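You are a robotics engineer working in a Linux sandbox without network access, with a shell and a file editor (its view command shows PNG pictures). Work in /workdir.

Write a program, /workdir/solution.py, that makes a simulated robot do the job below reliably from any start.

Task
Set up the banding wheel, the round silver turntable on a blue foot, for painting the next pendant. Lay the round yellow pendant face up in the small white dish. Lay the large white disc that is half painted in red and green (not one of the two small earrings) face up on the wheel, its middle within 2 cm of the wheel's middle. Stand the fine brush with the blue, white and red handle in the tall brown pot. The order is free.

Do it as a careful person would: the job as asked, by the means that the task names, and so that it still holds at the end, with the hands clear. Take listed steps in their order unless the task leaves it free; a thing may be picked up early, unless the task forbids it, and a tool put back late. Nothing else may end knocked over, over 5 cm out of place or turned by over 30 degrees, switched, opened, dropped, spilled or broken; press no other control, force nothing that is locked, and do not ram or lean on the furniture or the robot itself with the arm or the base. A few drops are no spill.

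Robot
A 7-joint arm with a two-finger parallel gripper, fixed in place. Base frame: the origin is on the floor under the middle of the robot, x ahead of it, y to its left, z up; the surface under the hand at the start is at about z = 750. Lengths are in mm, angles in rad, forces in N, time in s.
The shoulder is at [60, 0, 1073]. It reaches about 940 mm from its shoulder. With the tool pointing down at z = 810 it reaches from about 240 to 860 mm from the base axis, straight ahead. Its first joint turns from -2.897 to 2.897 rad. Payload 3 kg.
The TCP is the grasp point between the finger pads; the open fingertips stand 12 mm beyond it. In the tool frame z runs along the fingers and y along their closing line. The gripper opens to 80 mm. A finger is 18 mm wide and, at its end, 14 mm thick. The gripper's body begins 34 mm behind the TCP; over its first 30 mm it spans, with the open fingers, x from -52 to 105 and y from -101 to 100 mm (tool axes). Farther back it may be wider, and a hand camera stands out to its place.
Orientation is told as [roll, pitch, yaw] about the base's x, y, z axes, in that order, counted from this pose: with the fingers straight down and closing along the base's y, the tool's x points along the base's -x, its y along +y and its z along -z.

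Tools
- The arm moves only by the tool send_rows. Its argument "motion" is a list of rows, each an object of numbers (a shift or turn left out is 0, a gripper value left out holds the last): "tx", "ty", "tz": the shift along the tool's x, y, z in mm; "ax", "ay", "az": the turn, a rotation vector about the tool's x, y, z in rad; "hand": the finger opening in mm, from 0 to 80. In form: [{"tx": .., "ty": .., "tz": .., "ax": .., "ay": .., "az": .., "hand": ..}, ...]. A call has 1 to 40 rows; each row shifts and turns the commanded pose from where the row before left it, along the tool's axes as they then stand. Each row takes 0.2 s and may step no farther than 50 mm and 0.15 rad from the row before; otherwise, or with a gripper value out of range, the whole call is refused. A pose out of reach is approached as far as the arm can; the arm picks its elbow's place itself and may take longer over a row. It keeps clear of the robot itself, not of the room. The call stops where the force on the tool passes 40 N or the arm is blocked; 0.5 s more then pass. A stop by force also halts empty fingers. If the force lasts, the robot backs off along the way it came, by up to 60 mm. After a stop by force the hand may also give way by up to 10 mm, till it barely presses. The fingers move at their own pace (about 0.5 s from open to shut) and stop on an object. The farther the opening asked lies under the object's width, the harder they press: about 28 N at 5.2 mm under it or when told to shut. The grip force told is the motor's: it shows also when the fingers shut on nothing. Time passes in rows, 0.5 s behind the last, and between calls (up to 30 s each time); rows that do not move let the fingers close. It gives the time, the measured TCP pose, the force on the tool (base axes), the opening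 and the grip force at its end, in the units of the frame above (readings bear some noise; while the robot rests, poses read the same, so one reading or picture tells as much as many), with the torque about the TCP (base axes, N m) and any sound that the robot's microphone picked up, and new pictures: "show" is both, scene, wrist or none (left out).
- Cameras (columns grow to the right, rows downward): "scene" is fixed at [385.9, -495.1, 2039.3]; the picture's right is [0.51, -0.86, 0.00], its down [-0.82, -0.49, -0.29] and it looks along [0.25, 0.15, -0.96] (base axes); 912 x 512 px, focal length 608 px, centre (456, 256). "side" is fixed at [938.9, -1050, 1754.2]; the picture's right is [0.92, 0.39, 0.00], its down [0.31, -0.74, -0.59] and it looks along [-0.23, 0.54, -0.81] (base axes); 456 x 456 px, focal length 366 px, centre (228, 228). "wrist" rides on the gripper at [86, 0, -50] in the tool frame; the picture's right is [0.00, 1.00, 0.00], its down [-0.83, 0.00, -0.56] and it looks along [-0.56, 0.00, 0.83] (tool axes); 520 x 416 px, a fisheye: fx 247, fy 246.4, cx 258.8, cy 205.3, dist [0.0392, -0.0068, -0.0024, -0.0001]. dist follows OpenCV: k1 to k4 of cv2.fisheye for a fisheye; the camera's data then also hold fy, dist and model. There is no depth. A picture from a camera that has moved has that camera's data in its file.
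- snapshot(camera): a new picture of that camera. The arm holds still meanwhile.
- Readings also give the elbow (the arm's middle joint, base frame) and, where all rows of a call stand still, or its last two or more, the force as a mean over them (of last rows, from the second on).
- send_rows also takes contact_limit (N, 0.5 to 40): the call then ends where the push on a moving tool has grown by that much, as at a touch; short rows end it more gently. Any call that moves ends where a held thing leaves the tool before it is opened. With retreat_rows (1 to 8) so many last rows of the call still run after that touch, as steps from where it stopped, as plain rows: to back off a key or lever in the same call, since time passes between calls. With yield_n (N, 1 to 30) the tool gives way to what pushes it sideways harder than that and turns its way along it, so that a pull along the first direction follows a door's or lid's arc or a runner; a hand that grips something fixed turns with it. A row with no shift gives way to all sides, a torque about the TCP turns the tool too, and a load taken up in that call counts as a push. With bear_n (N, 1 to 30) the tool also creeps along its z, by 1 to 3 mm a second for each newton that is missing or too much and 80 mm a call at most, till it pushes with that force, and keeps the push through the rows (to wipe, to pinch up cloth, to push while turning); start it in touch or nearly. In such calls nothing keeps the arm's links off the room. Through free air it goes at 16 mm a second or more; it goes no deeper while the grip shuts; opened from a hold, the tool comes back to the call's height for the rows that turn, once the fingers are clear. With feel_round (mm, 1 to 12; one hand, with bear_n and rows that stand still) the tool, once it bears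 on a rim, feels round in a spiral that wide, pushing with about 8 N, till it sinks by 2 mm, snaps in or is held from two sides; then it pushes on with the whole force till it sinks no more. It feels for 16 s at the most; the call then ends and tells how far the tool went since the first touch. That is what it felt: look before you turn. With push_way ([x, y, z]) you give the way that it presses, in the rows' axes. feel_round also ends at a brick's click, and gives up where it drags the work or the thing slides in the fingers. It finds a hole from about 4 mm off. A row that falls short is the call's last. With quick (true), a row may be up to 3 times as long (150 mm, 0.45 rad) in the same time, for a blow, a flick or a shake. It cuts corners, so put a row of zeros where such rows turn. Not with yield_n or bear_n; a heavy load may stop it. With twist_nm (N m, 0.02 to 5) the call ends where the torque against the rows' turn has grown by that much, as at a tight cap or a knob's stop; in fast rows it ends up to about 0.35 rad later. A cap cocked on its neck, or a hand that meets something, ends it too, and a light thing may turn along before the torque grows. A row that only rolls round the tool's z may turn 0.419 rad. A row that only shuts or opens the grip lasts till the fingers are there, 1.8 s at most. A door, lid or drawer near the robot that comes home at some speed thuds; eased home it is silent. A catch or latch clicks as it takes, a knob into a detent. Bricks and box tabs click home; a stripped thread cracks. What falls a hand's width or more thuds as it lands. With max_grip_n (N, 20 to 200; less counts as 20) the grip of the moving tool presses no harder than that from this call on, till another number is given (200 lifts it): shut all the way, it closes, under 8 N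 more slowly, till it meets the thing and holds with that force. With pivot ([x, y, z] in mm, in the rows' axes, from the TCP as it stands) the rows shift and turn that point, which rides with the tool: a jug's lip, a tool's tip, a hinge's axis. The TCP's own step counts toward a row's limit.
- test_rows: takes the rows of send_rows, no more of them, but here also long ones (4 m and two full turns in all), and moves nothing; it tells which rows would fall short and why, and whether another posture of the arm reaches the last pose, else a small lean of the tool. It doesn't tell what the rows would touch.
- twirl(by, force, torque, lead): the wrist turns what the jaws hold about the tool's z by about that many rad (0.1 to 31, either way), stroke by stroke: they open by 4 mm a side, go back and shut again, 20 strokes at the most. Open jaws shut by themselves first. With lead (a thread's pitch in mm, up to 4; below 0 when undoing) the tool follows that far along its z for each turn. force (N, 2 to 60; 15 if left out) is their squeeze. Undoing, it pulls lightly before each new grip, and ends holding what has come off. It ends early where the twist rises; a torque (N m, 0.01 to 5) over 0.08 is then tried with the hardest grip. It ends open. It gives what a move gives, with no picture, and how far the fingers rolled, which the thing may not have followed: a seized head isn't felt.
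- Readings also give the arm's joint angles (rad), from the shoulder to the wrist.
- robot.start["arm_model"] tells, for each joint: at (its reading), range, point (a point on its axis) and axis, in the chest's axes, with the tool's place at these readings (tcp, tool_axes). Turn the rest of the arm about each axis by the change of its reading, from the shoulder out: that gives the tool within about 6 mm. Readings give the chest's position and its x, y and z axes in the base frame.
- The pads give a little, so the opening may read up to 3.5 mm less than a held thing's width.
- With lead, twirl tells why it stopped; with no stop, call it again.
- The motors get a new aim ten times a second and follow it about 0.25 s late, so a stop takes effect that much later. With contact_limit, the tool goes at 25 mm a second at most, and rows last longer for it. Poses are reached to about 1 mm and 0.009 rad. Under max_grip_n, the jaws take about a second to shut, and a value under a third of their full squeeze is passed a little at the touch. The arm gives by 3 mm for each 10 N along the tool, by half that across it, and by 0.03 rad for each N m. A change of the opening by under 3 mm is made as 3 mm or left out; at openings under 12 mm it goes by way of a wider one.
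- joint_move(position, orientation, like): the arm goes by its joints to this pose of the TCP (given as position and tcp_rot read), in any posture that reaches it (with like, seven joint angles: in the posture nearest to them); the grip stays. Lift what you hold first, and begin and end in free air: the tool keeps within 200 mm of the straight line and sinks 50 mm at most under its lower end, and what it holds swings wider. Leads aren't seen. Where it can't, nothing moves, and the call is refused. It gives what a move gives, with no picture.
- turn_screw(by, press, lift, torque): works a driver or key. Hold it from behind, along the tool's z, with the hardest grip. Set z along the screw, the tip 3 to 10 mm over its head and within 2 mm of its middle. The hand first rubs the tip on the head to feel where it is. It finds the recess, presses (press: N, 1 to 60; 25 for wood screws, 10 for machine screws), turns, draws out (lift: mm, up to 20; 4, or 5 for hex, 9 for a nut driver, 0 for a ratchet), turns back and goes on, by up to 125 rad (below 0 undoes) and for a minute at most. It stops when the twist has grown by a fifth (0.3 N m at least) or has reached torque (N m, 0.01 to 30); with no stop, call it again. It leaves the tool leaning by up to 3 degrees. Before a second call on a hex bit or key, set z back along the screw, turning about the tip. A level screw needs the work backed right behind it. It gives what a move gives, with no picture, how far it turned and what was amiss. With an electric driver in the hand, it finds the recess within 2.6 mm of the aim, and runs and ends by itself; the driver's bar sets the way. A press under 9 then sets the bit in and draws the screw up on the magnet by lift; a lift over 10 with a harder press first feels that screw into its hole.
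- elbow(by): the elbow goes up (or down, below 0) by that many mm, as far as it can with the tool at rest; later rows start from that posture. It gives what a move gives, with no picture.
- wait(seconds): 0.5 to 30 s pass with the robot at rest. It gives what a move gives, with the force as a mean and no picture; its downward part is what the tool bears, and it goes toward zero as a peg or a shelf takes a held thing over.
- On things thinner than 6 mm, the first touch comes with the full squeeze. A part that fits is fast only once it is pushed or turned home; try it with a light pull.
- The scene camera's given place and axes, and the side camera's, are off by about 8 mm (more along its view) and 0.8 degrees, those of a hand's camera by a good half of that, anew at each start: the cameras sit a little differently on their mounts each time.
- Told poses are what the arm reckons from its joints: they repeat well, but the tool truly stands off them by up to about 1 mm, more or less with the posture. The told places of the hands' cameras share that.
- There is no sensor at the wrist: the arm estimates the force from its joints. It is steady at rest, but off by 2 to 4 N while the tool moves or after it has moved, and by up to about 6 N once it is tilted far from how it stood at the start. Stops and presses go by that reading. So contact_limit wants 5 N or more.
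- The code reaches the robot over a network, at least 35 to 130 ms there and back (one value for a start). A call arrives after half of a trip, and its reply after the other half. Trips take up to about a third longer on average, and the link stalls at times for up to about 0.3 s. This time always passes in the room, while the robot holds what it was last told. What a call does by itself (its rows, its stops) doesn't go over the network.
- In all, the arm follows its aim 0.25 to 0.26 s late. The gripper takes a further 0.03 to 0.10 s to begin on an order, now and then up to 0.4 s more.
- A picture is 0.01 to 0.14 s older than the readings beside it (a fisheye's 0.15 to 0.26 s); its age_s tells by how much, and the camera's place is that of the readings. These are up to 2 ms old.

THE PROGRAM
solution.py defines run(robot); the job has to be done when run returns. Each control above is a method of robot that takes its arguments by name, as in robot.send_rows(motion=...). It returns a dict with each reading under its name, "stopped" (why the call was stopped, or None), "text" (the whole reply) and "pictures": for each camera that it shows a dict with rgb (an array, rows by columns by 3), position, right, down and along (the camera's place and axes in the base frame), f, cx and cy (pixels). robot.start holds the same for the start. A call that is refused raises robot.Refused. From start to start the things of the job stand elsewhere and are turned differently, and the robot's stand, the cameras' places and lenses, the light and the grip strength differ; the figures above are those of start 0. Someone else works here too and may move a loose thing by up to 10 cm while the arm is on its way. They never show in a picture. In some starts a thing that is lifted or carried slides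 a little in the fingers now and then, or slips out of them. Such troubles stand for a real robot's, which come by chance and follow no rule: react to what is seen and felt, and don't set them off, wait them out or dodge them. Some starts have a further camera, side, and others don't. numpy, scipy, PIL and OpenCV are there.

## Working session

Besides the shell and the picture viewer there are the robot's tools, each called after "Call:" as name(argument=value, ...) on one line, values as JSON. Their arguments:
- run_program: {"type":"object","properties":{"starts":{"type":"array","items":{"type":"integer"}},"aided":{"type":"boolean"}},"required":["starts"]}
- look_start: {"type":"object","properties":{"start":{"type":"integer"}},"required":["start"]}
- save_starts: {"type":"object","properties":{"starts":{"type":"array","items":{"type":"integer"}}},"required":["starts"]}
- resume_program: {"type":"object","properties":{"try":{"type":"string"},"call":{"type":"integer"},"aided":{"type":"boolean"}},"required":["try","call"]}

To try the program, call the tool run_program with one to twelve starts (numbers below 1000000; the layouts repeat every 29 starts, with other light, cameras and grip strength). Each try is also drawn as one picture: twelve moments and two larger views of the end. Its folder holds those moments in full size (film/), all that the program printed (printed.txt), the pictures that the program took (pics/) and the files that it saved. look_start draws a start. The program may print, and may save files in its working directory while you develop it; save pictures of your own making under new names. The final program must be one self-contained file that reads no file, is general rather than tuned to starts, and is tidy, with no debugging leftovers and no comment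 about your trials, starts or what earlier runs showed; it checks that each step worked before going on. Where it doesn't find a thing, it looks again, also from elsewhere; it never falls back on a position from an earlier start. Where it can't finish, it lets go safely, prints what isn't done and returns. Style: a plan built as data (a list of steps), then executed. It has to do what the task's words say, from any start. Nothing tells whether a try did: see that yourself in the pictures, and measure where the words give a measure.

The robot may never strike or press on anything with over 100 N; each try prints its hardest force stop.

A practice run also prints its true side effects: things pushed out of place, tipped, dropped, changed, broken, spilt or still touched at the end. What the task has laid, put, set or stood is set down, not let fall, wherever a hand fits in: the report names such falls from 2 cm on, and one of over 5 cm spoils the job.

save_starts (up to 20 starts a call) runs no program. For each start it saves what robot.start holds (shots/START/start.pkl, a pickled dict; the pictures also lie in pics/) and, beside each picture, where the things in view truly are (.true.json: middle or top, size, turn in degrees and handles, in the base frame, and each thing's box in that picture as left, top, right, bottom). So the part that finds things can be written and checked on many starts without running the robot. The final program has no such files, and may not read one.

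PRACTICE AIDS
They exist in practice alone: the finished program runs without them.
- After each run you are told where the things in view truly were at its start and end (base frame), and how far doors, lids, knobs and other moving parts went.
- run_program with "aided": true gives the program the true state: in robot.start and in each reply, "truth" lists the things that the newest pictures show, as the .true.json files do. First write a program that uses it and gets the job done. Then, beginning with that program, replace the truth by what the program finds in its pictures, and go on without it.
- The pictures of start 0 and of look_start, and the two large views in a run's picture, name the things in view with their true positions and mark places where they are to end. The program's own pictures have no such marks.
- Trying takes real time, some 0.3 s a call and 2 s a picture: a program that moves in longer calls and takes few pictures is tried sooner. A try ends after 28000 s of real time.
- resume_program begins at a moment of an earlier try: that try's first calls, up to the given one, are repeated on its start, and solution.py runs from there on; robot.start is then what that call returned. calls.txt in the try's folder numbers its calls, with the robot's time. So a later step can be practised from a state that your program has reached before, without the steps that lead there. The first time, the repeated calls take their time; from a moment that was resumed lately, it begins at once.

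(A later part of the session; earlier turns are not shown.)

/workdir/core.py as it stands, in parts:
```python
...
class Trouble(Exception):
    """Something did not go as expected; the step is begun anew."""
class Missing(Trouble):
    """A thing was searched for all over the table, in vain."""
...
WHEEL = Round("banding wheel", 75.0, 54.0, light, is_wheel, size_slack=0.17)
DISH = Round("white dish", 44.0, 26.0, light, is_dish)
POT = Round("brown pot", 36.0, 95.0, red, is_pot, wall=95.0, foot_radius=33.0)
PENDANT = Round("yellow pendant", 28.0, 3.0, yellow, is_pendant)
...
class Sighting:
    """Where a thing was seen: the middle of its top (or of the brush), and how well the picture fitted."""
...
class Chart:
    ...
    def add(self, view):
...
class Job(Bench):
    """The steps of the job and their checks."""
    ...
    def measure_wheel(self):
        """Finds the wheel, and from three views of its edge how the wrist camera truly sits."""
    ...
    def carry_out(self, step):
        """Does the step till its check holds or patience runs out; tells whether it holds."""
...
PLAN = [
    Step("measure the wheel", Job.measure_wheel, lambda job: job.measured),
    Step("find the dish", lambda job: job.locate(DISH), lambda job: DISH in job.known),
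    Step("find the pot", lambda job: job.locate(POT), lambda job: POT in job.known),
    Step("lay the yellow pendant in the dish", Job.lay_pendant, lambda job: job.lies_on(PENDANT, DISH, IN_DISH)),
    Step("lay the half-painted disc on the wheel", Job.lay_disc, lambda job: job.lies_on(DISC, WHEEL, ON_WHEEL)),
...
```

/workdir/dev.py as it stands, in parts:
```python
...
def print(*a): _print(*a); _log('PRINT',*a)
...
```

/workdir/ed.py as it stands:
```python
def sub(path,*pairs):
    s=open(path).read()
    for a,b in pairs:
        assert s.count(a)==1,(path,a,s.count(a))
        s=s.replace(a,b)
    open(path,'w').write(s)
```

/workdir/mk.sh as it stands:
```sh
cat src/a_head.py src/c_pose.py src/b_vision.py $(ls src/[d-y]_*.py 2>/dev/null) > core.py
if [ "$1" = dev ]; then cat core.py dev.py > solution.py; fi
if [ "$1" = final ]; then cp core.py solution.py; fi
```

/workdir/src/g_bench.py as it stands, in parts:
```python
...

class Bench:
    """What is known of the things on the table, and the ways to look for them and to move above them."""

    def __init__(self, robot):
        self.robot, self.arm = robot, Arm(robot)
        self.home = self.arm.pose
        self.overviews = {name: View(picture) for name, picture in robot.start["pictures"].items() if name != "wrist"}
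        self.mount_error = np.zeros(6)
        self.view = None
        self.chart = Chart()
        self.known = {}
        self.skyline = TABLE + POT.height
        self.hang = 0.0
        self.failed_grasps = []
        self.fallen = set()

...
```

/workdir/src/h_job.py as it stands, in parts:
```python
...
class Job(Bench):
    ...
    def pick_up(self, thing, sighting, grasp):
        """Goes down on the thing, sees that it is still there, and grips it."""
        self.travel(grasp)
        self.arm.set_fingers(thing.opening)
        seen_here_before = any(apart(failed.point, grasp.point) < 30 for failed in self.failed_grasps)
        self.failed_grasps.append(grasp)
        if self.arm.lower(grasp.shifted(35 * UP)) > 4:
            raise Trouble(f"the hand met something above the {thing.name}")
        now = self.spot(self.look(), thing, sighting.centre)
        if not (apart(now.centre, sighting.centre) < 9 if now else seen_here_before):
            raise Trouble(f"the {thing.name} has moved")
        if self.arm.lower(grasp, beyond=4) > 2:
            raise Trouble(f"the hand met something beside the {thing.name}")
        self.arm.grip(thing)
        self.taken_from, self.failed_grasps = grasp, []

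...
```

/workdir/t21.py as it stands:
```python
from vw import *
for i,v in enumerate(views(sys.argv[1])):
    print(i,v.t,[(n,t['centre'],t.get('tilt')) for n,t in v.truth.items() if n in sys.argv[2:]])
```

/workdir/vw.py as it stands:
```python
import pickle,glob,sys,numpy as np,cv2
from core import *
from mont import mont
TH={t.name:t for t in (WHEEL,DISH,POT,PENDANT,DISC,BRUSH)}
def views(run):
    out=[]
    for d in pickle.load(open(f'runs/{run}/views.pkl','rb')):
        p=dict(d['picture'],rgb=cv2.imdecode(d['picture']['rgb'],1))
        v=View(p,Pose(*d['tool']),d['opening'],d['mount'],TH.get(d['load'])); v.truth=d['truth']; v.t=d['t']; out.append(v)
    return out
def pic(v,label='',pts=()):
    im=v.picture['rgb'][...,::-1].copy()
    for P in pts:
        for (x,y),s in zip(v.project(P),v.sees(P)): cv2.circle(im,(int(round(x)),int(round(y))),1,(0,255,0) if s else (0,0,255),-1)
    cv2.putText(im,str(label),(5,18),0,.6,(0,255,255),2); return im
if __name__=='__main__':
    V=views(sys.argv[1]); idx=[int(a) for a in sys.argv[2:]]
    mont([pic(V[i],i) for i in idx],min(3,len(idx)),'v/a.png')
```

```bash
cd /workdir && cat > e1.py <<'E'
from ed import sub
sub('src/g_bench.py',
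("class Bench:\n",'''class Whereabouts(dict):
    """The latest sighting of each thing."""

    def __missing__(self, thing):
        raise Missing(f"the {thing.name} has not been found")


class Bench:
'''),
("self.known = {}","self.known = Whereabouts()"))
sub('src/h_job.py',
("""else seen_here_before):
            raise Trouble(f"the {thing.name} has moved")""","""else seen_here_before):
            raise Trouble(f"the {thing.name} does not show where it was")"""))
E
python3 e1.py && sh mk.sh && head -30 runs/022_start2/calls.txt | tail -10 && head -c 1500 runs/022_start2/log.txt; grep -h "spot banding\|spot white\|spot brown" runs/022_start2/log.txt | head
```

```text
21 44.9 s send_rows
22 46.0 s send_rows
23 50.0 s send_rows
24 50.7 s send_rows
25 51.3 s snapshot
26 51.4 s snapshot
27 54.6 s send_rows
28 54.7 s snapshot
29 54.8 s snapshot
30 61.1 s send_rows
  t 3.3 12  [293.3 643.2 903.9] [0. 0.] w 80.0 0.1 F [-0.6, 0.4, 2.1]  
LOOK 0
 spot banding wheel (array([299.3, 670. , 804. ]), 0.97)
  t 7.4 13  [297.8 666.6 949. ] [-75.   0.] w 80.0 0.0 F [-2.2, 1.3, 0.0]  
LOOK 1
  t 13.6 24  [297.7 664.2 894.9] [80.  0.] w 80.0 0.1 F [-1.9, -0.4, 1.5]  
LOOK 2
 fit_mount [array([-3.380e-01,  1.259e+00,  2.208e+00, -0.000e+00,  1.400e-02,
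        1.000e-03]), array([296.534, 665.463, 804.   ]), np.float64(0.244)]
  t 18.8 17  [561.1 456.2 895. ] [-0. -0.] w 80.0 0.0 F [-1.1, 2.7, 1.1]  
LOOK 3
 spot white dish (array([571.6, 480.6, 776. ]), 1.0)
  t 22.0 7  [610.6 299.2 946.3] [-0.  0.] w 80.0 0.1 F [1.5, 1.0, -0.6]  
LOOK 4
 spot brown pot (array([615.9, 317.9, 845. ]), 0.81)
  t 27.0 16  [268.4 677.6 895.2] [-0.  0.] w 80.0 0.1 F [0.7, 1.1, -0.6]  
LOOK 5
 spot yellow pendant (array([295.6, 694.2, 807. ]), 0.99)
 spot yellow pendant (array([295.6, 694.2, 807. ]), 0.99)
CHOOSE the yellow pendant cost 0.6 rank 0 [296. 694. 816.] [112.   0.] stretch 647 
  t 32.6 18  [295.6 694.6 877.2] [112.  -0.] w 80.0 0.0 F [-0.8, -0.5, 2.4]  
  t 33.4 1  [295.6 694.6 877.3] [112.  -0.] w 73.9 0.0 F [-0.9, -0.5, 2.4]  
  t 35.2 6 guard [295.8 694.6 852.1] [112.   0.] w 73.9 0.0 F [0.2, 0.0, 1.7]  
LOOK 6
 spot yellow pendant (array([295.8, 694. , 807. ]), 0.99)
  t 39.5 13 guard [296.2 694.5 816.8] [112.   0.] w 73.9 0.1 F [0.4, -0.6, 1.2] stopped in row 13: touch  
  t 41.4 3  [296.3 694.5 816.8] [112.   0.] w 54.6 28.1 F [0.8, -1.2, 0.3]  
CHOOSE t spot banding wheel (array([299.3, 670. , 804. ]), 0.97)
 spot white dish (array([571.6, 480.6, 776. ]), 1.0)
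 spot brown pot (array([615.9, 317.9, 845. ]), 0.81)
 spot brown pot (array([615.7, 320.5, 845. ]), 0.52)
 spot brown pot (array([615.7, 320.5, 845. ]), 0.52)
 spot white dish (array([570.8, 483. , 776. ]), 0.76)
 spot white dish (array([571.4, 482.5, 776. ]), 0.97)
 spot brown pot (array([615.4, 316.9, 845. ]), 0.8)
 spot brown pot (array([615.2, 317.2, 845. ]), 0.83)
```

```bash
cd /workdir && cat > exp9.py <<'E'

def run(robot):
    job=Job(robot)
    job.known[WHEEL]=Sighting(np.array([297.,665,804]),1); job.measure_wheel(); job.known[DISH]=Sighting(np.array([572.,481,776]),1); job.known[POT]=Sighting(np.array([616.,318,845]),1)
    job.fallen.add(PENDANT); job.known[PENDANT]=Sighting(np.array([430.,580,750]),0)
    print(job.carry_out(PLAN[3]))
E
cat core.py exp9.py dev.py > solution.py
```

```text
(no output)
```

Call:
resume_program(try="runs/022_start2", call=24, aided=true)

```text
start 2: the program ran to its end; ended at 158 s after 51 calls; force stops 0; side effects: none; picture: runs/039_start2/film.png
truly, at the start (base frame, mm): yellow pendant middle [296.0, 694.0, 805.0], turned 73.0 degrees; mixing dish middle [573.0, 481.0, 763.0], turned -29.0 degrees; half-painted pendant middle [646.0, 161.0, 751.0], turned 151.0 degrees; banding wheel top top [297.0, 665.0, 804.0], turned -45.0 degrees; fine paint brush middle [782.0, 188.0, 753.0], turned 162.0 degrees; brush pot middle [617.0, 317.0, 797.0], turned 6.0 degrees; bangle stand middle [1275.0, 247.0, 865.0], turned 143.0 degrees; flat paint brush middle [403.0, 453.0, 754.0], turned -53.0 degrees; resin brush middle [426.0, 476.0, 753.0], turned -49.0 degrees
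truly, at the end (base frame, mm): yellow pendant middle [573.0, 481.0, 755.0], turned -171.0 degrees; mixing dish middle [573.0, 481.0, 763.0], turned -28.0 degrees; half-painted pendant middle [646.0, 161.0, 751.0], turned 151.0 degrees; banding wheel top top [297.0, 665.0, 804.0], turned -45.0 degrees; fine paint brush middle [782.0, 188.0, 753.0], turned 162.0 degrees; brush pot middle [617.0, 317.0, 797.0], turned 6.0 degrees; bangle stand middle [1275.0, 247.0, 865.0], turned 143.0 degrees; orange paint jar lid middle [680.0, 542.0, 785.0], turned -79.0 degrees; orange paint jar middle [680.0, 542.0, 768.0], turned -79.0 degrees; yellow paint jar lid middle [726.0, 483.0, 785.0], turned -23.0 degrees; resin brush middle [426.0, 476.0, 753.0], turned -49.0 degrees; yellow paint jar middle [726.0, 483.0, 768.0], turned -23.0 degrees; flat paint brush middle [403.0, 453.0, 754.0], turned -53.0 degrees; square pendant blank middle [488.0, 643.0, 752.0], turned -39.0 degrees; red paint jar lid middle [757.0, 576.0, 785.0], turned -4.0 degrees; black paint jar lid middle [788.0, 511.0, 785.0], turned -70.0 degrees
truly, parts that move: banding wheel turns from 0 (shut) to 360 (open) degrees: 0 at the start, -5.5 to 0.1 on the way, -0.3 at the end
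True
```

```bash
cd /workdir && tail -n +9 runs/039_start2/log.txt | grep -v "^LOOK" | cut -c1-150 | head -70
```

```text
       -0.000e+00]), array([296.68, 665.63, 804.  ]), np.float64(0.276)]
  t 67.3 15  [418.3 561.7 894.3] [0. 0.] w 80.0 0.0 F [-0.7, 1.5, 1.1]   q3 0.251
 spot yellow pendant (array([441.9, 594.3, 753. ]), 0.98, 'BACK', '')
 spot yellow pendant (array([441.9, 594.3, 753. ]), 0.98, 'BACK', '')
  t 73.0 13  [430.4 576.7 894.6] [-75.   0.] w 80.0 0.0 F [-0.3, -1.1, 1.2]   q3 -0.009
 spot yellow pendant (array([442.1, 594.2, 753. ]), 0.98, 'BACK', '')
  t 79.8 24  [430.8 576.4 894.7] [80.  0.] w 80.0 0.1 F [-1.2, 0.7, 1.7]   q3 0.478
 spot yellow pendant (array([442.2, 593.8, 753. ]), 0.98, 'BACK', '')
CHOOSE the yellow pendant cost 0.8 rank 0 [442. 594. 762.] [129.   0.] stretch 627 
  t 84.2 9  [442.1 594.7 877.3] [129.   0.] w 80.0 0.0 F [-0.7, -0.6, 1.6]   q3 0.6
  t 85.1 1  [442.  594.7 877.2] [129.   0.] w 73.9 0.0 F [-0.7, -0.6, 1.7]   q3 0.6
  t 88.9 16 guard [441.2 594.  796.7] [129.   0.] w 73.9 0.0 F [0.4, 0.0, 0.5]   q3 0.539
 spot yellow pendant (array([441.9, 593.6, 753. ]), 0.98, 'BACK', '')
  t 93.7 13 guard [442.9 595.1 762.7] [129.  -0.] w 73.9 0.0 F [-0.8, 0.5, 2.7] stopped in row 13: touch   q3 0.515
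  t 95.2 3  [442.4 594.6 762.7] [129.  -0.] w 54.6 28.1 F [-0.8, 0.8, 2.4]   q3 0.515
CHOOSE the wheel's rim cost 24.3 rank 0 [376. 596. 824.] [77. 40.] stretch 635 
  t 100.1 21  [375.8 595.6 880.1] [77. 40.] w 54.6 28.3 F [0.6, 0.0, 1.6]   q3 0.237
  t 103.1 12 guard [375.8 596.2 823.2] [77. 40.] w 54.6 27.9 F [-0.9, -1.4, 2.3]   q3 0.218
  t 104.5 4 guard [364.7 605.7 823.1] [75. 40.] w 54.6 28.2 F [0.4, -1.7, 2.3]   q3 0.225
  t 106.2 6 guard [348.2 619.3 830.6] [74. 40.] w 54.6 27.6 F [2.3, -3.7, 1.9]   q3 0.232
  t 108.4 8 guard [326.2 639.9 830.7] [72. 40.] w 54.6 27.9 F [-0.9, -0.5, 1.8]   q3 0.239
  t 111.5 12 guard [295.6 664.  828.3] [69. -0.] w 54.6 27.1 F [0.8, 0.8, 1.8]   q3 0.518
  t 114.0 9 guard [297.  664.9 816.7] [69.  0.] w 54.6 28.4 F [-1.4, 0.6, 1.6] stopped in row 9: touch a  q3 0.508
  t 114.9 1  [297.  664.9 816.8] [69.  0.] w 73.5 0.0 F [-1.1, 1.0, 1.2]   q3 0.508
  t 117.5 10  [297.  664.5 876.6] [69.  0.] w 73.5 0.1 F [-1.6, 0.4, 1.5]   q3 0.55
  t 118.5 1  [297.  664.5 876.6] [69.  0.] w 79.6 0.1 F [-1.5, 0.4, 1.6]   q3 0.55
  t 121.4 12  [295.9 660.4 903.6] [-0. -0.] w 79.6 0.0 F [-0.7, -0.9, 0.6]   q3 0.36
 spot yellow pendant (array([298.2, 663.4, 807. ]), 0.99, '', '')
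 spot yellow pendant (array([298.1, 663.4, 807. ]), 0.99, '', '')
CHOOSE the yellow pendant cost 0.5 rank 0 [298. 663. 816.] [-26.   0.] stretch 619 
  t 124.6 6  [298.2 663.7 877.9] [-26.  -0.] w 79.6 0.0 F [-2.2, -0.2, 1.5]   q3 0.267
  t 125.5 1  [298.2 663.7 878. ] [-26.  -0.] w 73.5 0.0 F [-2.2, -0.3, 1.5]   q3 0.269
  t 127.3 6 guard [298.1 663.7 851.4] [-26.   0.] w 73.5 0.0 F [-0.2, -0.6, 0.9]   q3 0.257
 spot yellow pendant (array([297.9, 663.6, 807. ]), 1.0, '', '')
  t 131.5 13 guard [298.4 663.9 816.7] [-26.   0.] w 73.5 0.1 F [-0.5, 0.9, 1.9] stopped in row 13: touch   q3 0.246
  t 133.1 3  [298.4 663.3 817. ] [-26.   0.] w 54.6 27.9 F [0.9, 1.2, 1.2]   q3 0.246
CHOOSE the white dish cost 6.9 rank 0 [570. 482. 788.] [112.   0.] stretch 619 
  t 140.5 33  [483.5 521.5 877.1] [104.   0.] w 54.6 28.1 F [-1.8, -0.3, 1.2]   q3 0.579
 spot white dish (array([572.5, 481.3, 776. ]), 0.68, '', '')
 spot white dish (array([572.5, 481.3, 776. ]), 0.68, '', '')
  t 144.3 12  [572.2 481.3 801.7] [112.   0.] w 54.6 28.2 F [-0.5, 0.8, 0.9]   q3 0.494
 spot white dish (array([574.4, 480.5, 776. ]), 0.53, '', '')
 rim_is_there 1.0
  t 147.7 13 guard [573.2 480.7 788.4] [112.   0.] w 54.6 27.7 F [-1.7, 1.8, 1.9] stopped in row 10: touch   q3 0.483
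 spot white dish (array([574.9, 480.1, 776. ]), 0.38, '', '')
 rim_is_there 1.0
  t 149.8 1  [573.2 480.7 788.4] [112.   0.] w 61.5 0.1 F [-1.5, 2.2, 0.8]   q3 0.485
  t 152.4 10  [572.6 481.5 876.4] [112.  -0.] w 61.5 0.1 F [-0.8, 0.9, 0.8]   q3 0.548
  t 153.3 1  [572.6 481.5 876.4] [112.  -0.] w 79.6 0.0 F [-0.9, 0.9, 0.7]   q3 0.548
  t 157.6 18  [567.  472.1 895.6] [-0. -0.] w 79.6 0.0 F [0.5, 1.1, 0.2]   q3 0.216
 spot white dish (array([571.9, 480.8, 776. ]), 1.0, '', '')
 spot yellow pendant (array([573.6, 482.7, 753. ]), 0.99, '', '')
PRINT True
```

```bash
cd /workdir && sh mk.sh dev
```

```text
(no output)
```

Call:
run_program(starts=[127,128,129,130,131,132,133,134,135,136,137,138], aided=true)

```text
start 127: the program ran to its end; ended at 355 s after 159 calls; force stops 0; side effects: ring pendant was dropped, not set down; picture: runs/040_start127/film.png
truly, at the start (base frame, mm): yellow pendant middle [614.0, 185.0, 805.0], turned -16.0 degrees; mixing dish middle [657.0, -236.0, 763.0], turned -20.0 degrees; half-painted pendant middle [511.0, -230.0, 751.0], turned -100.0 degrees; banding wheel top top [630.0, 210.0, 804.0], turned -90.0 degrees; fine paint brush middle [636.0, -470.0, 753.0], turned 117.0 degrees; brush pot middle [523.0, -346.0, 797.0], turned 81.0 degrees; bangle stand middle [1022.0, -740.0, 865.0], turned -90.0 degrees; flat paint brush middle [555.0, -15.0, 754.0], turned -98.0 degrees; banding wheel middle [630.0, 210.0, 798.0], turned to -0.0 degrees (shut 0.0, open 360.0); resin brush middle [588.0, -15.0, 753.0], turned -94.0 degrees
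truly, at the end (base frame, mm): yellow pendant middle [657.0, -236.0, 755.0], turned 149.0 degrees; mixing dish middle [657.0, -236.0, 763.0], turned -20.0 degrees; half-painted pendant middle [630.0, 211.0, 805.0], turned 83.0 degrees; banding wheel top top [630.0, 210.0, 804.0], turned -87.0 degrees; fine paint brush middle [535.0, -327.0, 835.0], turned 49.0 degrees; brush pot middle [523.0, -346.0, 797.0], turned 81.0 degrees; bangle stand middle [1022.0, -740.0, 865.0], turned -90.0 degrees; flat paint brush middle [555.0, -15.0, 754.0], turned -98.0 degrees; banding wheel middle [630.0, 210.0, 798.0], turned to 2.7 degrees (shut 0.0, open 360.0); resin brush middle [588.0, -15.0, 753.0], turned -94.0 degrees
truly, parts that move: banding wheel turns from 0 (shut) to 360 (open) degrees: -0 at the start, -0.1 to 3.8 on the way, 2.7 at the end
Again (lay the yellow pendant in the dish): the yellow pendant left the fingers
Again (lay the yellow pendant in the dish): the yellow pendant left the fingers
Again (lay the half-painted disc on the wheel): the half-painted disc left the fingers

start 128: the program ran to its end; ended at 220 s after 99 calls; force stops 0; side effects: none; picture: runs/040_start128/film.png
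truly, at the start (base frame, mm): yellow pendant middle [364.0, 690.0, 805.0], turned 143.0 degrees; mixing dish middle [567.0, 519.0, 763.0], turned 53.0 degrees; half-painted pendant middle [730.0, 416.0, 751.0], turned -171.0 degrees; banding wheel top top [367.0, 665.0, 804.0], turned -45.0 degrees; fine paint brush middle [853.0, 188.0, 753.0], turned 162.0 degrees; brush pot middle [596.0, 350.0, 797.0], turned 83.0 degrees; bangle stand middle [1317.0, 271.0, 865.0], turned -45.0 degrees; pencil middle [254.0, 636.0, 754.0], turned -41.0 degrees; banding wheel middle [367.0, 665.0, 798.0], turned to 0.0 degrees (shut 0.0, open 360.0); banding wheel base middle [367.0, 665.0, 768.0], turned -45.0 degrees
truly, at the end (base frame, mm): yellow pendant middle [566.0, 519.0, 755.0], turned 100.0 degrees; mixing dish middle [567.0, 519.0, 763.0], turned 53.0 degrees; half-painted pendant middle [368.0, 665.0, 805.0], turned -164.0 degrees; banding wheel top top [367.0, 665.0, 804.0], turned -40.0 degrees; fine paint brush middle [588.0, 371.0, 835.0], turned 116.0 degrees; brush pot middle [596.0, 350.0, 797.0], turned 83.0 degrees; bangle stand middle [1317.0, 271.0, 865.0], turned -45.0 degrees; pencil middle [254.0, 636.0, 754.0], turned -41.0 degrees; banding wheel middle [367.0, 665.0, 798.0], turned to 4.7 degrees (shut 0.0, open 360.0); banding wheel base middle [367.0, 665.0, 768.0], turned -45.0 degrees
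truly, parts that move: banding wheel turns from 0 (shut) to 360 (open) degrees: 0 at the start, 0 to 6.4 on the way, 4.7 at the end
Again (lay the half-painted disc on the wheel): the half-painted disc does not show where it was

start 129: the program ran to its end; ended at 197 s after 89 calls; force stops 0; side effects: none; picture: runs/040_start129/film.png
truly, at the start (base frame, mm): yellow pendant middle [266.0, 655.0, 805.0], turned -10.0 degrees; mixing dish middle [486.0, 530.0, 763.0], turned 143.0 degrees; half-painted pendant middle [649.0, 146.0, 751.0], turned -43.0 degrees; banding wheel top top [297.0, 665.0, 804.0], turned -45.0 degrees; fine paint brush middle [782.0, 188.0, 753.0], turned 162.0 degrees; brush pot middle [632.0, 443.0, 797.0], turned -132.0 degrees; bangle stand middle [1309.0, 257.0, 865.0], turned -61.0 degrees
truly, at the end (base frame, mm): yellow pendant middle [486.0, 530.0, 755.0], turned 13.0 degrees; mixing dish middle [486.0, 530.0, 763.0], turned 143.0 degrees; half-painted pendant middle [296.0, 665.0, 805.0], turned 108.0 degrees; banding wheel top top [297.0, 665.0, 804.0], turned -43.0 degrees; fine paint brush middle [619.0, 461.0, 834.0], turned 122.0 degrees; brush pot middle [632.0, 443.0, 797.0], turned -132.0 degrees; bangle stand middle [1309.0, 257.0, 865.0], turned -61.0 degrees
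truly, parts that move: banding wheel turns from 0 (shut) to 360 (open) degrees: -0 at the start, -1.4 to 2.4 on the way, 2.4 at the end

start 130: the program ran to its end; ended at 262 s after 120 calls; force stops 0; side effects: none; picture: runs/040_start130/film.png
truly, at the start (base frame, mm): yellow pendant middle [345.0, 612.0, 805.0], turned 37.0 degrees; mixing dish middle [633.0, 438.0, 763.0], turned -6.0 degrees; half-painted pendant middle [779.0, 58.0, 751.0], turned 43.0 degrees; banding wheel top top [332.0, 629.0, 804.0], turned -45.0 degrees; fine paint brush middle [817.0, 153.0, 753.0], turned 162.0 degrees; brush pot middle [575.0, 317.0, 797.0], turned -33.0 degrees; bangle stand middle [1282.0, 236.0, 865.0], turned -45.0 degrees; pencil middle [219.0, 601.0, 754.0], turned -41.0 degrees; banding wheel middle [332.0, 629.0, 798.0], turned to -0.0 degrees (shut 0.0, open 360.0)
truly, at the end (base frame, mm): yellow pendant middle [633.0, 438.0, 755.0], turned 105.0 degrees; mixing dish middle [633.0, 438.0, 763.0], turned -6.0 degrees; half-painted pendant middle [330.0, 629.0, 805.0], turned -120.0 degrees; banding wheel top top [332.0, 629.0, 804.0], turned -49.0 degrees; fine paint brush middle [562.0, 335.0, 835.0], turned 122.0 degrees; brush pot middle [575.0, 317.0, 797.0], turned -33.0 degrees; bangle stand middle [1282.0, 236.0, 865.0], turned -45.0 degrees; pencil middle [219.0, 601.0, 754.0], turned -41.0 degrees; banding wheel middle [332.0, 629.0, 798.0], turned to -4.0 degrees (shut 0.0, open 360.0)
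truly, parts that move: banding wheel turns from 0 (shut) to 360 (open) degrees: -0 at the start, -4 to -0 on the way, -4 at the end
Again (lay the yellow pendant in the dish): the yellow pendant left the fingers
Again (lay the half-painted disc on the wheel): the half-painted disc left the fingers

start 131: the program ran to its end; ended at 201 s after 90 calls; force stops 0; side effects: none; picture: runs/040_start131/film.png
truly, at the start (base frame, mm): yellow pendant middle [416.0, 615.0, 805.0], turned 76.0 degrees; mixing dish middle [611.0, 486.0, 763.0], turned -164.0 degrees; half-painted pendant middle [619.0, 256.0, 751.0], turned -74.0 degrees; banding wheel top top [403.0, 629.0, 804.0], turned -45.0 degrees; fine paint brush middle [888.0, 153.0, 753.0], turned 162.0 degrees; brush pot middle [751.0, 234.0, 797.0], turned -36.0 degrees; bangle stand middle [1410.0, 232.0, 865.0], turned -73.0 degrees; pencil middle [290.0, 601.0, 754.0], turned -41.0 degrees; banding wheel middle [403.0, 629.0, 798.0], turned to -0.0 degrees (shut 0.0, open 360.0)
truly, at the end (base frame, mm): yellow pendant middle [611.0, 486.0, 755.0], turned 178.0 degrees; mixing dish middle [612.0, 486.0, 763.0], turned -164.0 degrees; half-painted pendant middle [402.0, 630.0, 805.0], turned 76.0 degrees; banding wheel top top [403.0, 629.0, 804.0], turned -44.0 degrees; fine paint brush middle [693.0, 272.0, 835.0], turned 107.0 degrees; brush pot middle [697.0, 250.0, 797.0], turned -33.0 degrees; bangle stand middle [1410.0, 232.0, 865.0], turned -73.0 degrees; pencil middle [290.0, 601.0, 754.0], turned -41.0 degrees; banding wheel middle [403.0, 629.0, 798.0], turned to 1.2 degrees (shut 0.0, open 360.0)
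truly, parts that move: banding wheel turns from 0 (shut) to 360 (open) degrees: -0 at the start, -0.8 to 1.2 on the way, 1.2 at the end

start 132: the program ran to its end; ended at 236 s after 106 calls; force stops 0; side effects: none; picture: runs/040_start132/film.png
truly, at the start (base frame, mm): yellow pendant middle [684.0, 243.0, 805.0], turned 136.0 degrees; mixing dish middle [706.0, 14.0, 763.0], turned -2.0 degrees; half-painted pendant middle [573.0, -451.0, 751.0], turned -21.0 degrees; banding wheel top top [680.0, 210.0, 804.0], turned -90.0 degrees; fine paint brush middle [686.0, -470.0, 753.0], turned 117.0 degrees; brush pot middle [572.0, -260.0, 797.0], turned -56.0 degrees; bangle stand middle [1118.0, -786.0, 865.0], turned 82.0 degrees
truly, at the end (base frame, mm): yellow pendant middle [707.0, 14.0, 755.0], turned -123.0 degrees; mixing dish middle [706.0, 14.0, 763.0], turned -2.0 degrees; half-painted pendant middle [680.0, 209.0, 805.0], turned -151.0 degrees; banding wheel top top [680.0, 210.0, 804.0], turned -90.0 degrees; fine paint brush middle [586.0, -243.0, 835.0], turned 56.0 degrees; brush pot middle [572.0, -260.0, 797.0], turned -56.0 degrees; bangle stand middle [1118.0, -786.0, 865.0], turned 82.0 degrees
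truly, parts that move: banding wheel turns from 0 (shut) to 360 (open) degrees: 0 at the start, -1.1 to 0 on the way, -0.2 at the end
Again (lay the half-painted disc on the wheel): the half-painted disc left the fingers

start 133: the program ran to its end; ended at 265 s after 120 calls; force stops 0; side effects: none; picture: runs/040_start133/film.png
truly, at the start (base frame, mm): yellow pendant middle [332.0, 595.0, 805.0], turned -62.0 degrees; mixing dish middle [575.0, 432.0, 763.0], turned 140.0 degrees; half-painted pendant middle [899.0, 236.0, 751.0], turned 40.0 degrees; banding wheel top top [368.0, 594.0, 804.0], turned -45.0 degrees; fine paint brush middle [853.0, 117.0, 753.0], turned 162.0 degrees; brush pot middle [619.0, 287.0, 797.0], turned -160.0 degrees; bangle stand middle [1317.0, 200.0, 865.0], turned -45.0 degrees
truly, at the end (base frame, mm): yellow pendant middle [575.0, 432.0, 755.0], turned -10.0 degrees; mixing dish middle [575.0, 432.0, 763.0], turned 140.0 degrees; half-painted pendant middle [368.0, 594.0, 805.0], turned -148.0 degrees; banding wheel top top [368.0, 594.0, 804.0], turned -46.0 degrees; fine paint brush middle [606.0, 305.0, 835.0], turned 117.0 degrees; brush pot middle [619.0, 287.0, 797.0], turned -160.0 degrees; bangle stand middle [1317.0, 200.0, 865.0], turned -45.0 degrees
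truly, parts that move: banding wheel turns from 0 (shut) to 360 (open) degrees: -0 at the start, -1.1 to -0 on the way, -1.1 at the end
Again (lay the half-painted disc on the wheel): the half-painted disc left the fingers
Again (lay the half-painted disc on the wheel): the half-painted disc left the fingers

start 134: the program ran to its end; ended at 203 s after 90 calls; force stops 0; side effects: none; picture: runs/040_start134/film.png
truly, at the start (base frame, mm): yellow pendant middle [368.0, 632.0, 805.0], turned -117.0 degrees; mixing dish middle [690.0, 453.0, 763.0], turned -143.0 degrees; half-painted pendant middle [623.0, 274.0, 751.0], turned 6.0 degrees; banding wheel top top [403.0, 629.0, 804.0], turned -45.0 degrees; fine paint brush middle [888.0, 153.0, 753.0], turned 162.0 degrees; brush pot middle [753.0, 315.0, 797.0], turned -30.0 degrees; bangle stand middle [1352.0, 235.0, 865.0], turned -45.0 degrees
truly, at the end (base frame, mm): yellow pendant middle [691.0, 453.0, 755.0], turned -43.0 degrees; mixing dish middle [690.0, 453.0, 763.0], turned -143.0 degrees; half-painted pendant middle [403.0, 631.0, 805.0], turned 136.0 degrees; banding wheel top top [403.0, 629.0, 804.0], turned -45.0 degrees; fine paint brush middle [743.0, 334.0, 835.0], turned 110.0 degrees; brush pot middle [753.0, 315.0, 797.0], turned -30.0 degrees; bangle stand middle [1352.0, 235.0, 865.0], turned -45.0 degrees
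truly, parts that move: banding wheel turns from 0 (shut) to 360 (open) degrees: -0 at the start, -0.5 to 0.2 on the way, 0 at the end

start 135: the program ran to its end; ended at 278 s after 124 calls; force stops 0; side effects: none; picture: runs/040_start135/film.png
truly, at the start (base frame, mm): yellow pendant middle [383.0, 561.0, 805.0], turned -89.0 degrees; mixing dish middle [490.0, 511.0, 763.0], turned -137.0 degrees; half-painted pendant middle [643.0, 394.0, 751.0], turned -30.0 degrees; banding wheel top top [368.0, 594.0, 804.0], turned -45.0 degrees; fine paint brush middle [853.0, 117.0, 753.0], turned 162.0 degrees; brush pot middle [671.0, 156.0, 797.0], turned 38.0 degrees; bangle stand middle [1317.0, 200.0, 865.0], turned -45.0 degrees; banding wheel middle [368.0, 594.0, 798.0], turned to -0.0 degrees (shut 0.0, open 360.0); flat paint brush middle [474.0, 382.0, 754.0], turned -53.0 degrees; resin brush middle [497.0, 405.0, 753.0], turned -49.0 degrees; pencil middle [255.0, 566.0, 754.0], turned -41.0 degrees; square pendant blank middle [559.0, 573.0, 752.0], turned -39.0 degrees
truly, at the end (base frame, mm): yellow pendant middle [491.0, 512.0, 755.0], turned 30.0 degrees; mixing dish middle [491.0, 512.0, 763.0], turned -136.0 degrees; half-painted pendant middle [368.0, 595.0, 805.0], turned 95.0 degrees; banding wheel top top [368.0, 594.0, 804.0], turned -43.0 degrees; fine paint brush middle [673.0, 179.0, 835.0], turned 93.0 degrees; brush pot middle [671.0, 156.0, 797.0], turned 38.0 degrees; bangle stand middle [1317.0, 200.0, 865.0], turned -45.0 degrees; banding wheel middle [368.0, 594.0, 798.0], turned to 1.8 degrees (shut 0.0, open 360.0); flat paint brush middle [474.0, 382.0, 754.0], turned -53.0 degrees; resin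 brush middle [497.0, 405.0, 753.0], turned -49.0 degrees; pencil middle [255.0, 566.0, 754.0], turned -41.0 degrees; square pendant blank middle [559.0, 573.0, 752.0], turned -39.0 degrees
truly, parts that move: banding wheel turns from 0 (shut) to 360 (open) degrees: -0 at the start, -0.4 to 1.8 on the way, 1.8 at the end
Again (stand the fine brush in the pot): the fine brush does not show where it was

start 136: the program ran to its end; ended at 206 s after 89 calls; force stops 0; side effects: none; picture: runs/040_start136/film.png
truly, at the start (base frame, mm): yellow pendant middle [322.0, 592.0, 805.0], turned 119.0 degrees; mixing dish middle [627.0, 416.0, 763.0], turned 117.0 degrees; half-painted pendant middle [675.0, 243.0, 751.0], turned 32.0 degrees; banding wheel top top [332.0, 629.0, 804.0], turned -45.0 degrees; fine paint brush middle [818.0, 153.0, 753.0], turned 162.0 degrees; brush pot middle [744.0, 338.0, 797.0], turned -174.0 degrees; bangle stand middle [1326.0, 250.0, 865.0], turned -48.0 degrees
truly, at the end (base frame, mm): yellow pendant middle [627.0, 416.0, 755.0], turned 143.0 degrees; mixing dish middle [627.0, 417.0, 763.0], turned 116.0 degrees; half-painted pendant middle [332.0, 631.0, 805.0], turned 163.0 degrees; banding wheel top top [332.0, 630.0, 804.0], turned -45.0 degrees; fine paint brush middle [737.0, 359.0, 835.0], turned 105.0 degrees; brush pot middle [744.0, 338.0, 797.0], turned -174.0 degrees; bangle stand middle [1326.0, 250.0, 865.0], turned -48.0 degrees
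truly, parts that move: banding wheel turns from 0 (shut) to 360 (open) degrees: -0 at the start, -0.6 to 2.9 on the way, 0.3 at the end

start 137: the program ran to its end; ended at 362 s after 171 calls; force stops 0; side effects: none; picture: runs/040_start137/film.png
truly, at the start (base frame, mm): yellow pendant middle [358.0, 650.0, 805.0], turned 171.0 degrees; mixing dish middle [667.0, 407.0, 763.0], turned -27.0 degrees; half-painted pendant middle [634.0, 181.0, 751.0], turned -158.0 degrees; banding wheel top top [332.0, 629.0, 804.0], turned -45.0 degrees; fine paint brush middle [817.0, 153.0, 753.0], turned 162.0 degrees; brush pot middle [738.0, 323.0, 797.0], turned -128.0 degrees; bangle stand middle [1326.0, 244.0, 865.0], turned -38.0 degrees
truly, at the end (base frame, mm): yellow pendant middle [667.0, 406.0, 755.0], turned -47.0 degrees; mixing dish middle [667.0, 406.0, 763.0], turned -27.0 degrees; half-painted pendant middle [334.0, 631.0, 805.0], turned 19.0 degrees; banding wheel top top [332.0, 629.0, 804.0], turned -45.0 degrees; fine paint brush middle [732.0, 344.0, 835.0], turned 111.0 degrees; brush pot middle [738.0, 323.0, 797.0], turned -128.0 degrees; bangle stand middle [1326.0, 244.0, 865.0], turned -38.0 degrees
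truly, parts that move: banding wheel turns from 0 (shut) to 360 (open) degrees: 0 at the start, -0.1 to 2.4 on the way, -0 at the end
Again (lay the yellow pendant in the dish): the yellow pendant does not show where it was
Again (lay the yellow pendant in the dish): the yellow pendant left the fingers
Again (lay the yellow pendant in the dish): the yellow pendant left the fingers
Again (lay the half-painted disc on the wheel): the half-painted disc left the fingers
Again (lay the half-painted disc on the wheel): the half-painted disc left the fingers
Again (lay the half-painted disc on the wheel): the half-painted disc left the fingers

start 138: the program ran to its end; ended at 205 s after 90 calls; force stops 0; side effects: none; picture: runs/040_start138/film.png
truly, at the start (base frame, mm): yellow pendant middle [662.0, 225.0, 805.0], turned 81.0 degrees; mixing dish middle [557.0, -180.0, 763.0], turned -134.0 degrees; half-painted pendant middle [522.0, -442.0, 751.0], turned -158.0 degrees; banding wheel top top [630.0, 210.0, 804.0], turned -90.0 degrees; fine paint brush middle [636.0, -470.0, 753.0], turned 117.0 degrees; brush pot middle [711.0, -210.0, 797.0], turned 5.0 degrees; bangle stand middle [1023.0, -740.0, 865.0], turned -90.0 degrees
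truly, at the end (base frame, mm): yellow pendant middle [557.0, -180.0, 755.0], turned 93.0 degrees; mixing dish middle [557.0, -180.0, 763.0], turned -133.0 degrees; half-painted pendant middle [631.0, 209.0, 805.0], turned -3.0 degrees; banding wheel top top [630.0, 210.0, 804.0], turned -93.0 degrees; fine paint brush middle [722.0, -191.0, 835.0], turned 67.0 degrees; brush pot middle [711.0, -210.0, 797.0], turned 5.0 degrees; bangle stand middle [1023.0, -740.0, 865.0], turned -90.0 degrees
truly, parts that move: banding wheel turns from 0 (shut) to 360 (open) degrees: 0 at the start, -3.3 to 0 on the way, -3.3 at the end
```

```bash
cd /workdir && awk '/spot yellow/{f=1} f' runs/040_start127/log.txt | cut -c1-175 | head -120; python3 t21.py 040_start127 'yellow pendant' | sed -n 5,32p
```

```text
 spot yellow pendant (array([613.6, 184.4, 807. ]), 0.99, '', '')
 spot yellow pendant (array([613.6, 184.4, 807. ]), 0.99, '', '')
CHOOSE the yellow pendant cost 0.7 rank 0 [614. 184. 816.] [-52.   0.] stretch 498 
  t 30.9 10  [613.7 184.1 877. ] [-51.   0.] w 80.0 0.1 F [-0.3, 0.4, -0.5]   q3 -0.002
  t 31.8 1  [613.7 184.1 877. ] [-51.   0.] w 74.0 0.0 F [-0.3, 0.5, -0.4]   q3 -0.002
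  t 33.6 6 guard [613.9 184.3 850.7] [-51.   0.] w 74.0 0.0 F [0.1, 0.9, 0.3]   q3 -0.002
LOOK 6
 spot yellow pendant (array([614.5, 184.4, 807. ]), 0.99, '', '')
  t 38.0 13 guard [614.7 184.3 816.1] [-52.  -0.] w 74.0 0.0 F [-0.9, 0.8, 1.5] stopped in row 13: touch   q3 -0.005
  t 39.5 3  [613.6 184.  816.3] [-52.  -0.] w 54.8 22.7 F [-0.3, 0.3, 0.8]   q3 -0.005
CHOOSE the white dish cost 11.9 rank 0 [ 654. -236.  788.] [120.   0.] stretch 556 
  t 47.7 37  [ 639.9 -142.2  878.2] [112.   0.] w 54.8 23.1 F [0.0, -0.6, -0.6]   q3 0.248
PRINT Again (lay the yellow pendant in the dish): the yellow pendant left the fingers
  t 49.4 1  [ 640.  -141.9  877.8] [112.   0.] w 79.6 0.0 F [0.4, -0.3, -0.6]   q3 0.248
  t 53.5 18  [ 618.3 -136.2  895.5] [-0.  0.] w 79.6 0.1 F [-0.6, 0.6, -0.6]   q3 -0.059
LOOK 7
 spot yellow pendant (array([ 640.4, -138.8,  753. ]), 0.95, '', '')
 spot yellow pendant (array([ 640.4, -138.8,  753. ]), 0.95, '', '')
  t 58.0 13  [ 620.9 -133.9  895.5] [-74.   0.] w 79.6 0.1 F [1.3, -0.5, -0.5]   q3 -0.251
LOOK 8
 spot yellow pendant (array([ 640.3, -138.4,  753. ]), 0.96, '', '')
  t 64.4 24  [ 620.2 -133.6  895.3] [80.  0.] w 79.6 0.0 F [0.3, 0.5, 0.1]   q3 0.141
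LOOK 9
 spot yellow pendant (array([ 640.5, -138.8,  753. ]), 0.95, '', '')
CHOOSE the yellow pendant cost 2.1 rank 0 [ 639. -143.  764.] [86.  9.] stretch 521 
  t 67.4 5  [ 638.9 -142.9  877.7] [86.  9.] w 79.6 0.1 F [-0.4, 0.7, -0.9]   q3 0.077
  t 68.4 1  [ 638.9 -143.   877.8] [86.  9.] w 73.6 0.0 F [-0.4, 0.6, -1.0]   q3 0.077
  t 72.1 16 guard [ 639.6 -141.9  798.8] [86.  9.] w 73.6 0.1 F [-0.6, 0.5, -1.2]   q3 0.049
LOOK 10
 spot yellow pendant (array([ 640.5, -137.6,  753. ]), 0.97, '', '')
  t 76.3 13 guard [ 638.6 -143.5  763.3] [86.  8.] w 73.6 0.0 F [0.1, -0.7, 0.0] stopped in row 13: touch   q3 0.037
  t 77.8 3  [ 638.6 -143.5  763.2] [86.  8.] w 54.8 23.1 F [0.0, -0.3, -0.5]   q3 0.038
CHOOSE the white dish cost 4.8 rank 0 [ 657. -241.  790.] [121.   9.] stretch 547 
  t 81.1 14  [ 641.9 -145.6  877.9] [109.   9.] w 0.0 18.2 F [-0.5, 1.5, 1.4] stopped in row 13: the held thing left the tool; the command  q3 0.138
PRINT Again (lay the yellow pendant in the dish): the yellow pendant left the fingers
  t 82.3 1  [ 641.7 -145.9  877.9] [109.   9.] w 79.6 0.0 F [-0.7, 1.6, 1.8]   q3 0.138
  t 86.2 17  [ 621.1 -140.6  895. ] [-0.  0.] w 79.6 0.1 F [-0.7, 0.0, 0.4]   q3 -0.075
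LOOK 11
 spot yellow pendant (array([ 628.2, -139. ,  753. ]), 0.95, '', '')
 spot yellow pendant (array([ 628.3, -139.1,  753. ]), 0.95, '', '')
  t 90.7 13  [ 607.5 -133.2  895. ] [-74.  -0.] w 79.6 0.1 F [-0.3, 0.2, -0.3]   q3 -0.269
LOOK 12
 spot yellow pendant (array([ 628.2, -138.8,  753. ]), 0.96, '', '')
  t 97.0 24  [ 607.7 -133.2  894.9] [80.  0.] w 79.6 0.1 F [1.4, 1.4, -0.4]   q3 0.108
LOOK 13
 spot yellow pendant (array([ 628.6, -138.8,  753. ]), 0.95, '', '')
CHOOSE the yellow pendant cost 2.1 rank 0 [ 628. -143.  764.] [95.  9.] stretch 507 
  t 100.1 5  [ 628.  -144.2  878.2] [95.  8.] w 79.6 0.0 F [-1.3, 0.1, 0.5]   q3 0.07
  t 101.0 1  [ 628.1 -144.2  878.1] [95.  8.] w 73.6 0.1 F [-1.2, 0.1, 0.5]   q3 0.07
  t 104.8 16 guard [ 627.6 -142.6  798.8] [95.  9.] w 73.6 0.1 F [-0.1, 1.0, -0.6]   q3 0.031
LOOK 14
 spot yellow pendant (array([ 628. , -137.8,  753. ]), 0.96, '', '')
  t 108.9 13 guard [ 628.2 -143.7  763.2] [95.  9.] w 73.6 0.1 F [0.2, -0.6, 0.0] stopped in row 13: touch   q3 0.016
  t 110.4 3  [ 628.2 -143.7  763.2] [95.  9.] w 54.8 22.7 F [0.4, -0.7, -0.2]   q3 0.016
CHOOSE the white dish cost 4.9 rank 0 [ 657. -241.  790.] [121.   9.] stretch 547 
  t 114.1 13  [ 641.9 -146.8  878.3] [113.   9.] w 54.8 22.4 F [0.9, 1.0, -0.5]   q3 0.122
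 spot white dish (array([ 656.8, -236.9,  776. ]), 1.0, '', '')
LOOK 15
 spot white dish (array([ 656.8, -236.9,  776. ]), 1.0, '', '')
  t 117.9 12  [ 657.7 -241.3  803.7] [121.   9.] w 54.8 23.0 F [1.0, -0.3, 0.1]   q3 0.079
 spot white dish (array([ 656.1, -237.4,  776. ]), 0.46, '', '')
LOOK 16
 rim_is_there 1.0
  t 121.7 13 guard [ 657.2 -241.   788.7] [121.   9.] w 54.8 23.0 F [0.2, 1.2, 2.0] stopped in row 12: touch   q3 0.072
 spot white dish (array([ 656.1, -237.6,  776. ]), 0.6, '', '')
LOOK 17
 rim_is_there 1.0
  t 123.4 1  [ 657.2 -241.2  788.7] [121.   8.] w 62.0 0.6 F [-0.4, -0.4, 2.1]   q3 0.079
  t 126.0 10  [ 657.3 -240.9  877.8] [121.   8.] w 61.6 0.1 F [0.6, 0.6, 0.3]   q3 0.126
  t 126.9 1  [ 657.3 -240.9  877.8] [121.   8.] w 79.6 0.1 F [0.5, 0.6, 0.2]   q3 0.126
  t 131.3 19  [ 645.4 -233.6  894.5] [-0. -0.] w 79.6 0.0 F [0.6, 1.0, 0.0]   q3 -0.161
LOOK 18
 spot white dish (array([ 655.8, -236.1,  776. ]), 1.0, '', '')
 spot yellow pendant (array([ 658.1, -237.3,  753. ]), 0.97, '', '')
  t 134.6 7  [ 479.1 -216.7  895.4] [ 0. -0.] w 79.6 0.1 F [1.0, 0.7, 0.8]   q3 -0.23
LOOK 19
 spot half-painted disc (array([ 510.3, -230.1,  753. ]), 0.99, '', '')
 spot half-painted disc (array([ 510.3, -230.1,  753. ]), 0.99, '', '')
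  t 139.1 13  [ 491.6 -220.2  895.2] [-75.  -0.] w 79.6 0.1 F [0.7, 0.0, -0.3]   q3 -0.312
LOOK 20
 spot half-painted disc (array([ 510.8, -230.4,  753. ]), 0.99, '', '')
  t 145.6 24  [ 491.2 -220.8  895.5] [80.  0.] w 79.6 0.1 F [-0.6, 0.8, -0.7]   q3 -0.119
LOOK 21
 spot half-painted disc (array([ 510.8, -230.4,  753. ]), 0.99, '', '')
CHOOSE the half-painted disc cost 1.9 rank 0 [ 511. -230.  762.] [-26.   0.] stretch 431 
  t 151.0 17  [ 511.1 -230.1  878. ] [-26.  -0.] w 79.6 0.0 F [0.3, 0.7, -0.1]   q3 -0.29
  t 154.9 17 guard [ 511.1 -229.8  797.8] [-26.   0.] w 79.6 0.0 F [1.3, 1.2, 0.2]   q3 -0.215
LOOK 22
 spot half-painted disc (array([ 511.6, -231.2,  753. ]), 0.87, '', '')
  t 159.1 13 guard [ 510.9 -230.4  762.1] [-26.   0.] w 79.6 0.4 F [1.1, 0.0, 0.6] stopped in row 13: touch   q3 -0.175
  t 160.8 3  [ 510.9 -230.5  762.1] [-26.   0.] w 64.8 23.0 F [1.3, 0.1, 0.0]   q3 -0.175
CHOOSE the banding wheel cost 9.1 rank 0 [631. 209. 816.] [129.   0.] stretch 522 
  t 166.4 40  [477.9 -94.8 877. ] [34.  0.] w 0.0 18.1 F [-0.7, -0.5, 0.3] stopped in row 25: the held thing left the tool; the command  q3 -0.119
PRINT Again (lay the half-painted disc on the wheel): the half-painted disc left the fingers
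  t 167.6 1  [477.9 -94.6 877. ] [34.  0.] w 79.6 0.1 F [-0.6, -0.2, 0.3]   q3 -0.119
  t 169.5 7  [456.7 -90.2 895. ] [0. 0.] w 79.6 0.0 F [0.7, 0.9, -1.0]   q3 -0.112
LOOK 23
 spot half-painted disc (array([ 478.9, -109.2,  753. ]), 0.99, '', '')
 spot half-painted disc (array([ 479. , -109.2,  753. ]), 0.99, '', '')
  t 174.0 13  [ 458.3 -104.   894.5] [-75.  -0.] w 79.6 0.0 F [0.1, 0.8, 0.0]   q3 -0.054
LOOK 24
 spot half-painted disc (array([ 479.1, -109.1,  753. ]), 0.99, '', '')
  t 180.3 24  [ 458.2 -103.6  894.8] [80. -0.] w 79.6 0.1 F [0.4, 0.2, -0.1]   q3 -0.192
LOOK 25
 spot half-painted disc (array([ 479.2, -109.2,  753. ]), 0.99, '', '')
CHOOSE the half-painted disc cost 0.0 rank 0 [ 479. -109.  762.] [34.  0.] stretch 360 
  t 184.2 9  [ 479.9 -109.7  876.9] [34.  0.] w 79.6 0.1 F [-0.1, -0.9, 0.7]   q3 -0.178
  t 188.0 16 guard [ 479.7 -109.6  797. ] [35.  0.] w 79.6 0.1 F [0.6, 0.4, -0.1]   q3 -0.12
LOOK 26
 spot half-painted disc (array([ 480.1, -108.2,  753. ]), 0.99, '', '')
  t 192.2 13 guard [ 479.  -109.1  762.2] [34.  0.] w 79.6 0.0 F [-0.4, 1.8, 1.1] stopped in row 13: touch   q3 -0.077
  t 193.5 3  [ 479.  -109.   762.3] [34. -0.] w 64.8 22.6 F [-0.1, 0.7, 0.3]   q3 -0.075
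CHOOSE the banding wheel cost 7.3 rank 0 [631. 209. 816.] [120.   0.] stretch 522 
  t 201.7 37  [519.2 151.8 878.1] [122.  -0.] w 64.8 22.9 F [0.5, -0.7, -0.3]   q3 0.101
 spot banding wheel (array([629.9, 210.2, 804. ]), 0.71, '', '')
LOOK 27
 spot banding wheel (array([629.9, 210.2, 804. ]), 0.71, '', '')
  t 205.7 13  [630.5 210.  830.1] [120.  -0.] w 64.8 22.6 F [-0.3, 0.2, 0.7]   q3 0.101
 spot banding wheel (array([629.4, 209.1, 804. ]), 0.58, '', '')
LOOK 28
4 22.5 [('yellow pendant', [614.0, 185.0, 805.0], 0)]
5 27.6 [('yellow pendant', [614.0, 185.0, 805.0], 0)]
6 34.3 [('yellow pendant', [614.0, 185.0, 805.0], 0)]
7 54.3 [('yellow pendant', [641.0, -138.0, 751.0], 0)]
8 58.7 [('yellow pendant', [641.0, -138.0, 751.0], 0)]
9 65.1 [('yellow pendant', [641.0, -138.0, 751.0], 0)]
10 72.9 [('yellow pendant', [641.0, -138.0, 751.0], 0)]
11 87.0 [('yellow pendant', [629.0, -138.0, 751.0], 0)]
12 91.4 [('yellow pendant', [629.0, -138.0, 751.0], 0)]
13 97.8 [('yellow pendant', [629.0, -138.0, 751.0], 0)]
14 105.5 [('yellow pendant', [629.0, -138.0, 751.0], 0)]
15 114.8 [('yellow pendant', [641.0, -141.0, 867.0], 0)]
16 118.7 [('yellow pendant', [657.0, -236.0, 792.0], 0)]
17 122.4 [('yellow pendant', [657.0, -236.0, 777.0], 0)]
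18 132.0 [('yellow pendant', [657.0, -236.0, 755.0], 0)]
19 135.3 [('yellow pendant', [657.0, -236.0, 755.0], 0)]
20 139.9 [('yellow pendant', [657.0, -236.0, 755.0], 0)]
21 146.3 [('yellow pendant', [657.0, -236.0, 755.0], 0)]
22 155.7 [('yellow pendant', [657.0, -236.0, 755.0], 0)]
23 170.3 [('yellow pendant', [657.0, -236.0, 755.0], 0)]
24 174.7 [('yellow pendant', [657.0, -236.0, 755.0], 0)]
25 181.1 [('yellow pendant', [657.0, -236.0, 755.0], 0)]
26 188.7 [('yellow pendant', [657.0, -236.0, 755.0], 0)]
27 202.5 [('yellow pendant', [657.0, -236.0, 755.0], 0)]
28 206.4 [('yellow pendant', [657.0, -236.0, 755.0], 0)]
29 209.9 [('yellow pendant', [657.0, -236.0, 755.0], 0)]
30 219.3 [('yellow pendant', [657.0, -236.0, 755.0], 0)]
31 225.9 [('yellow pendant', [657.0, -236.0, 755.0], 0)]
```

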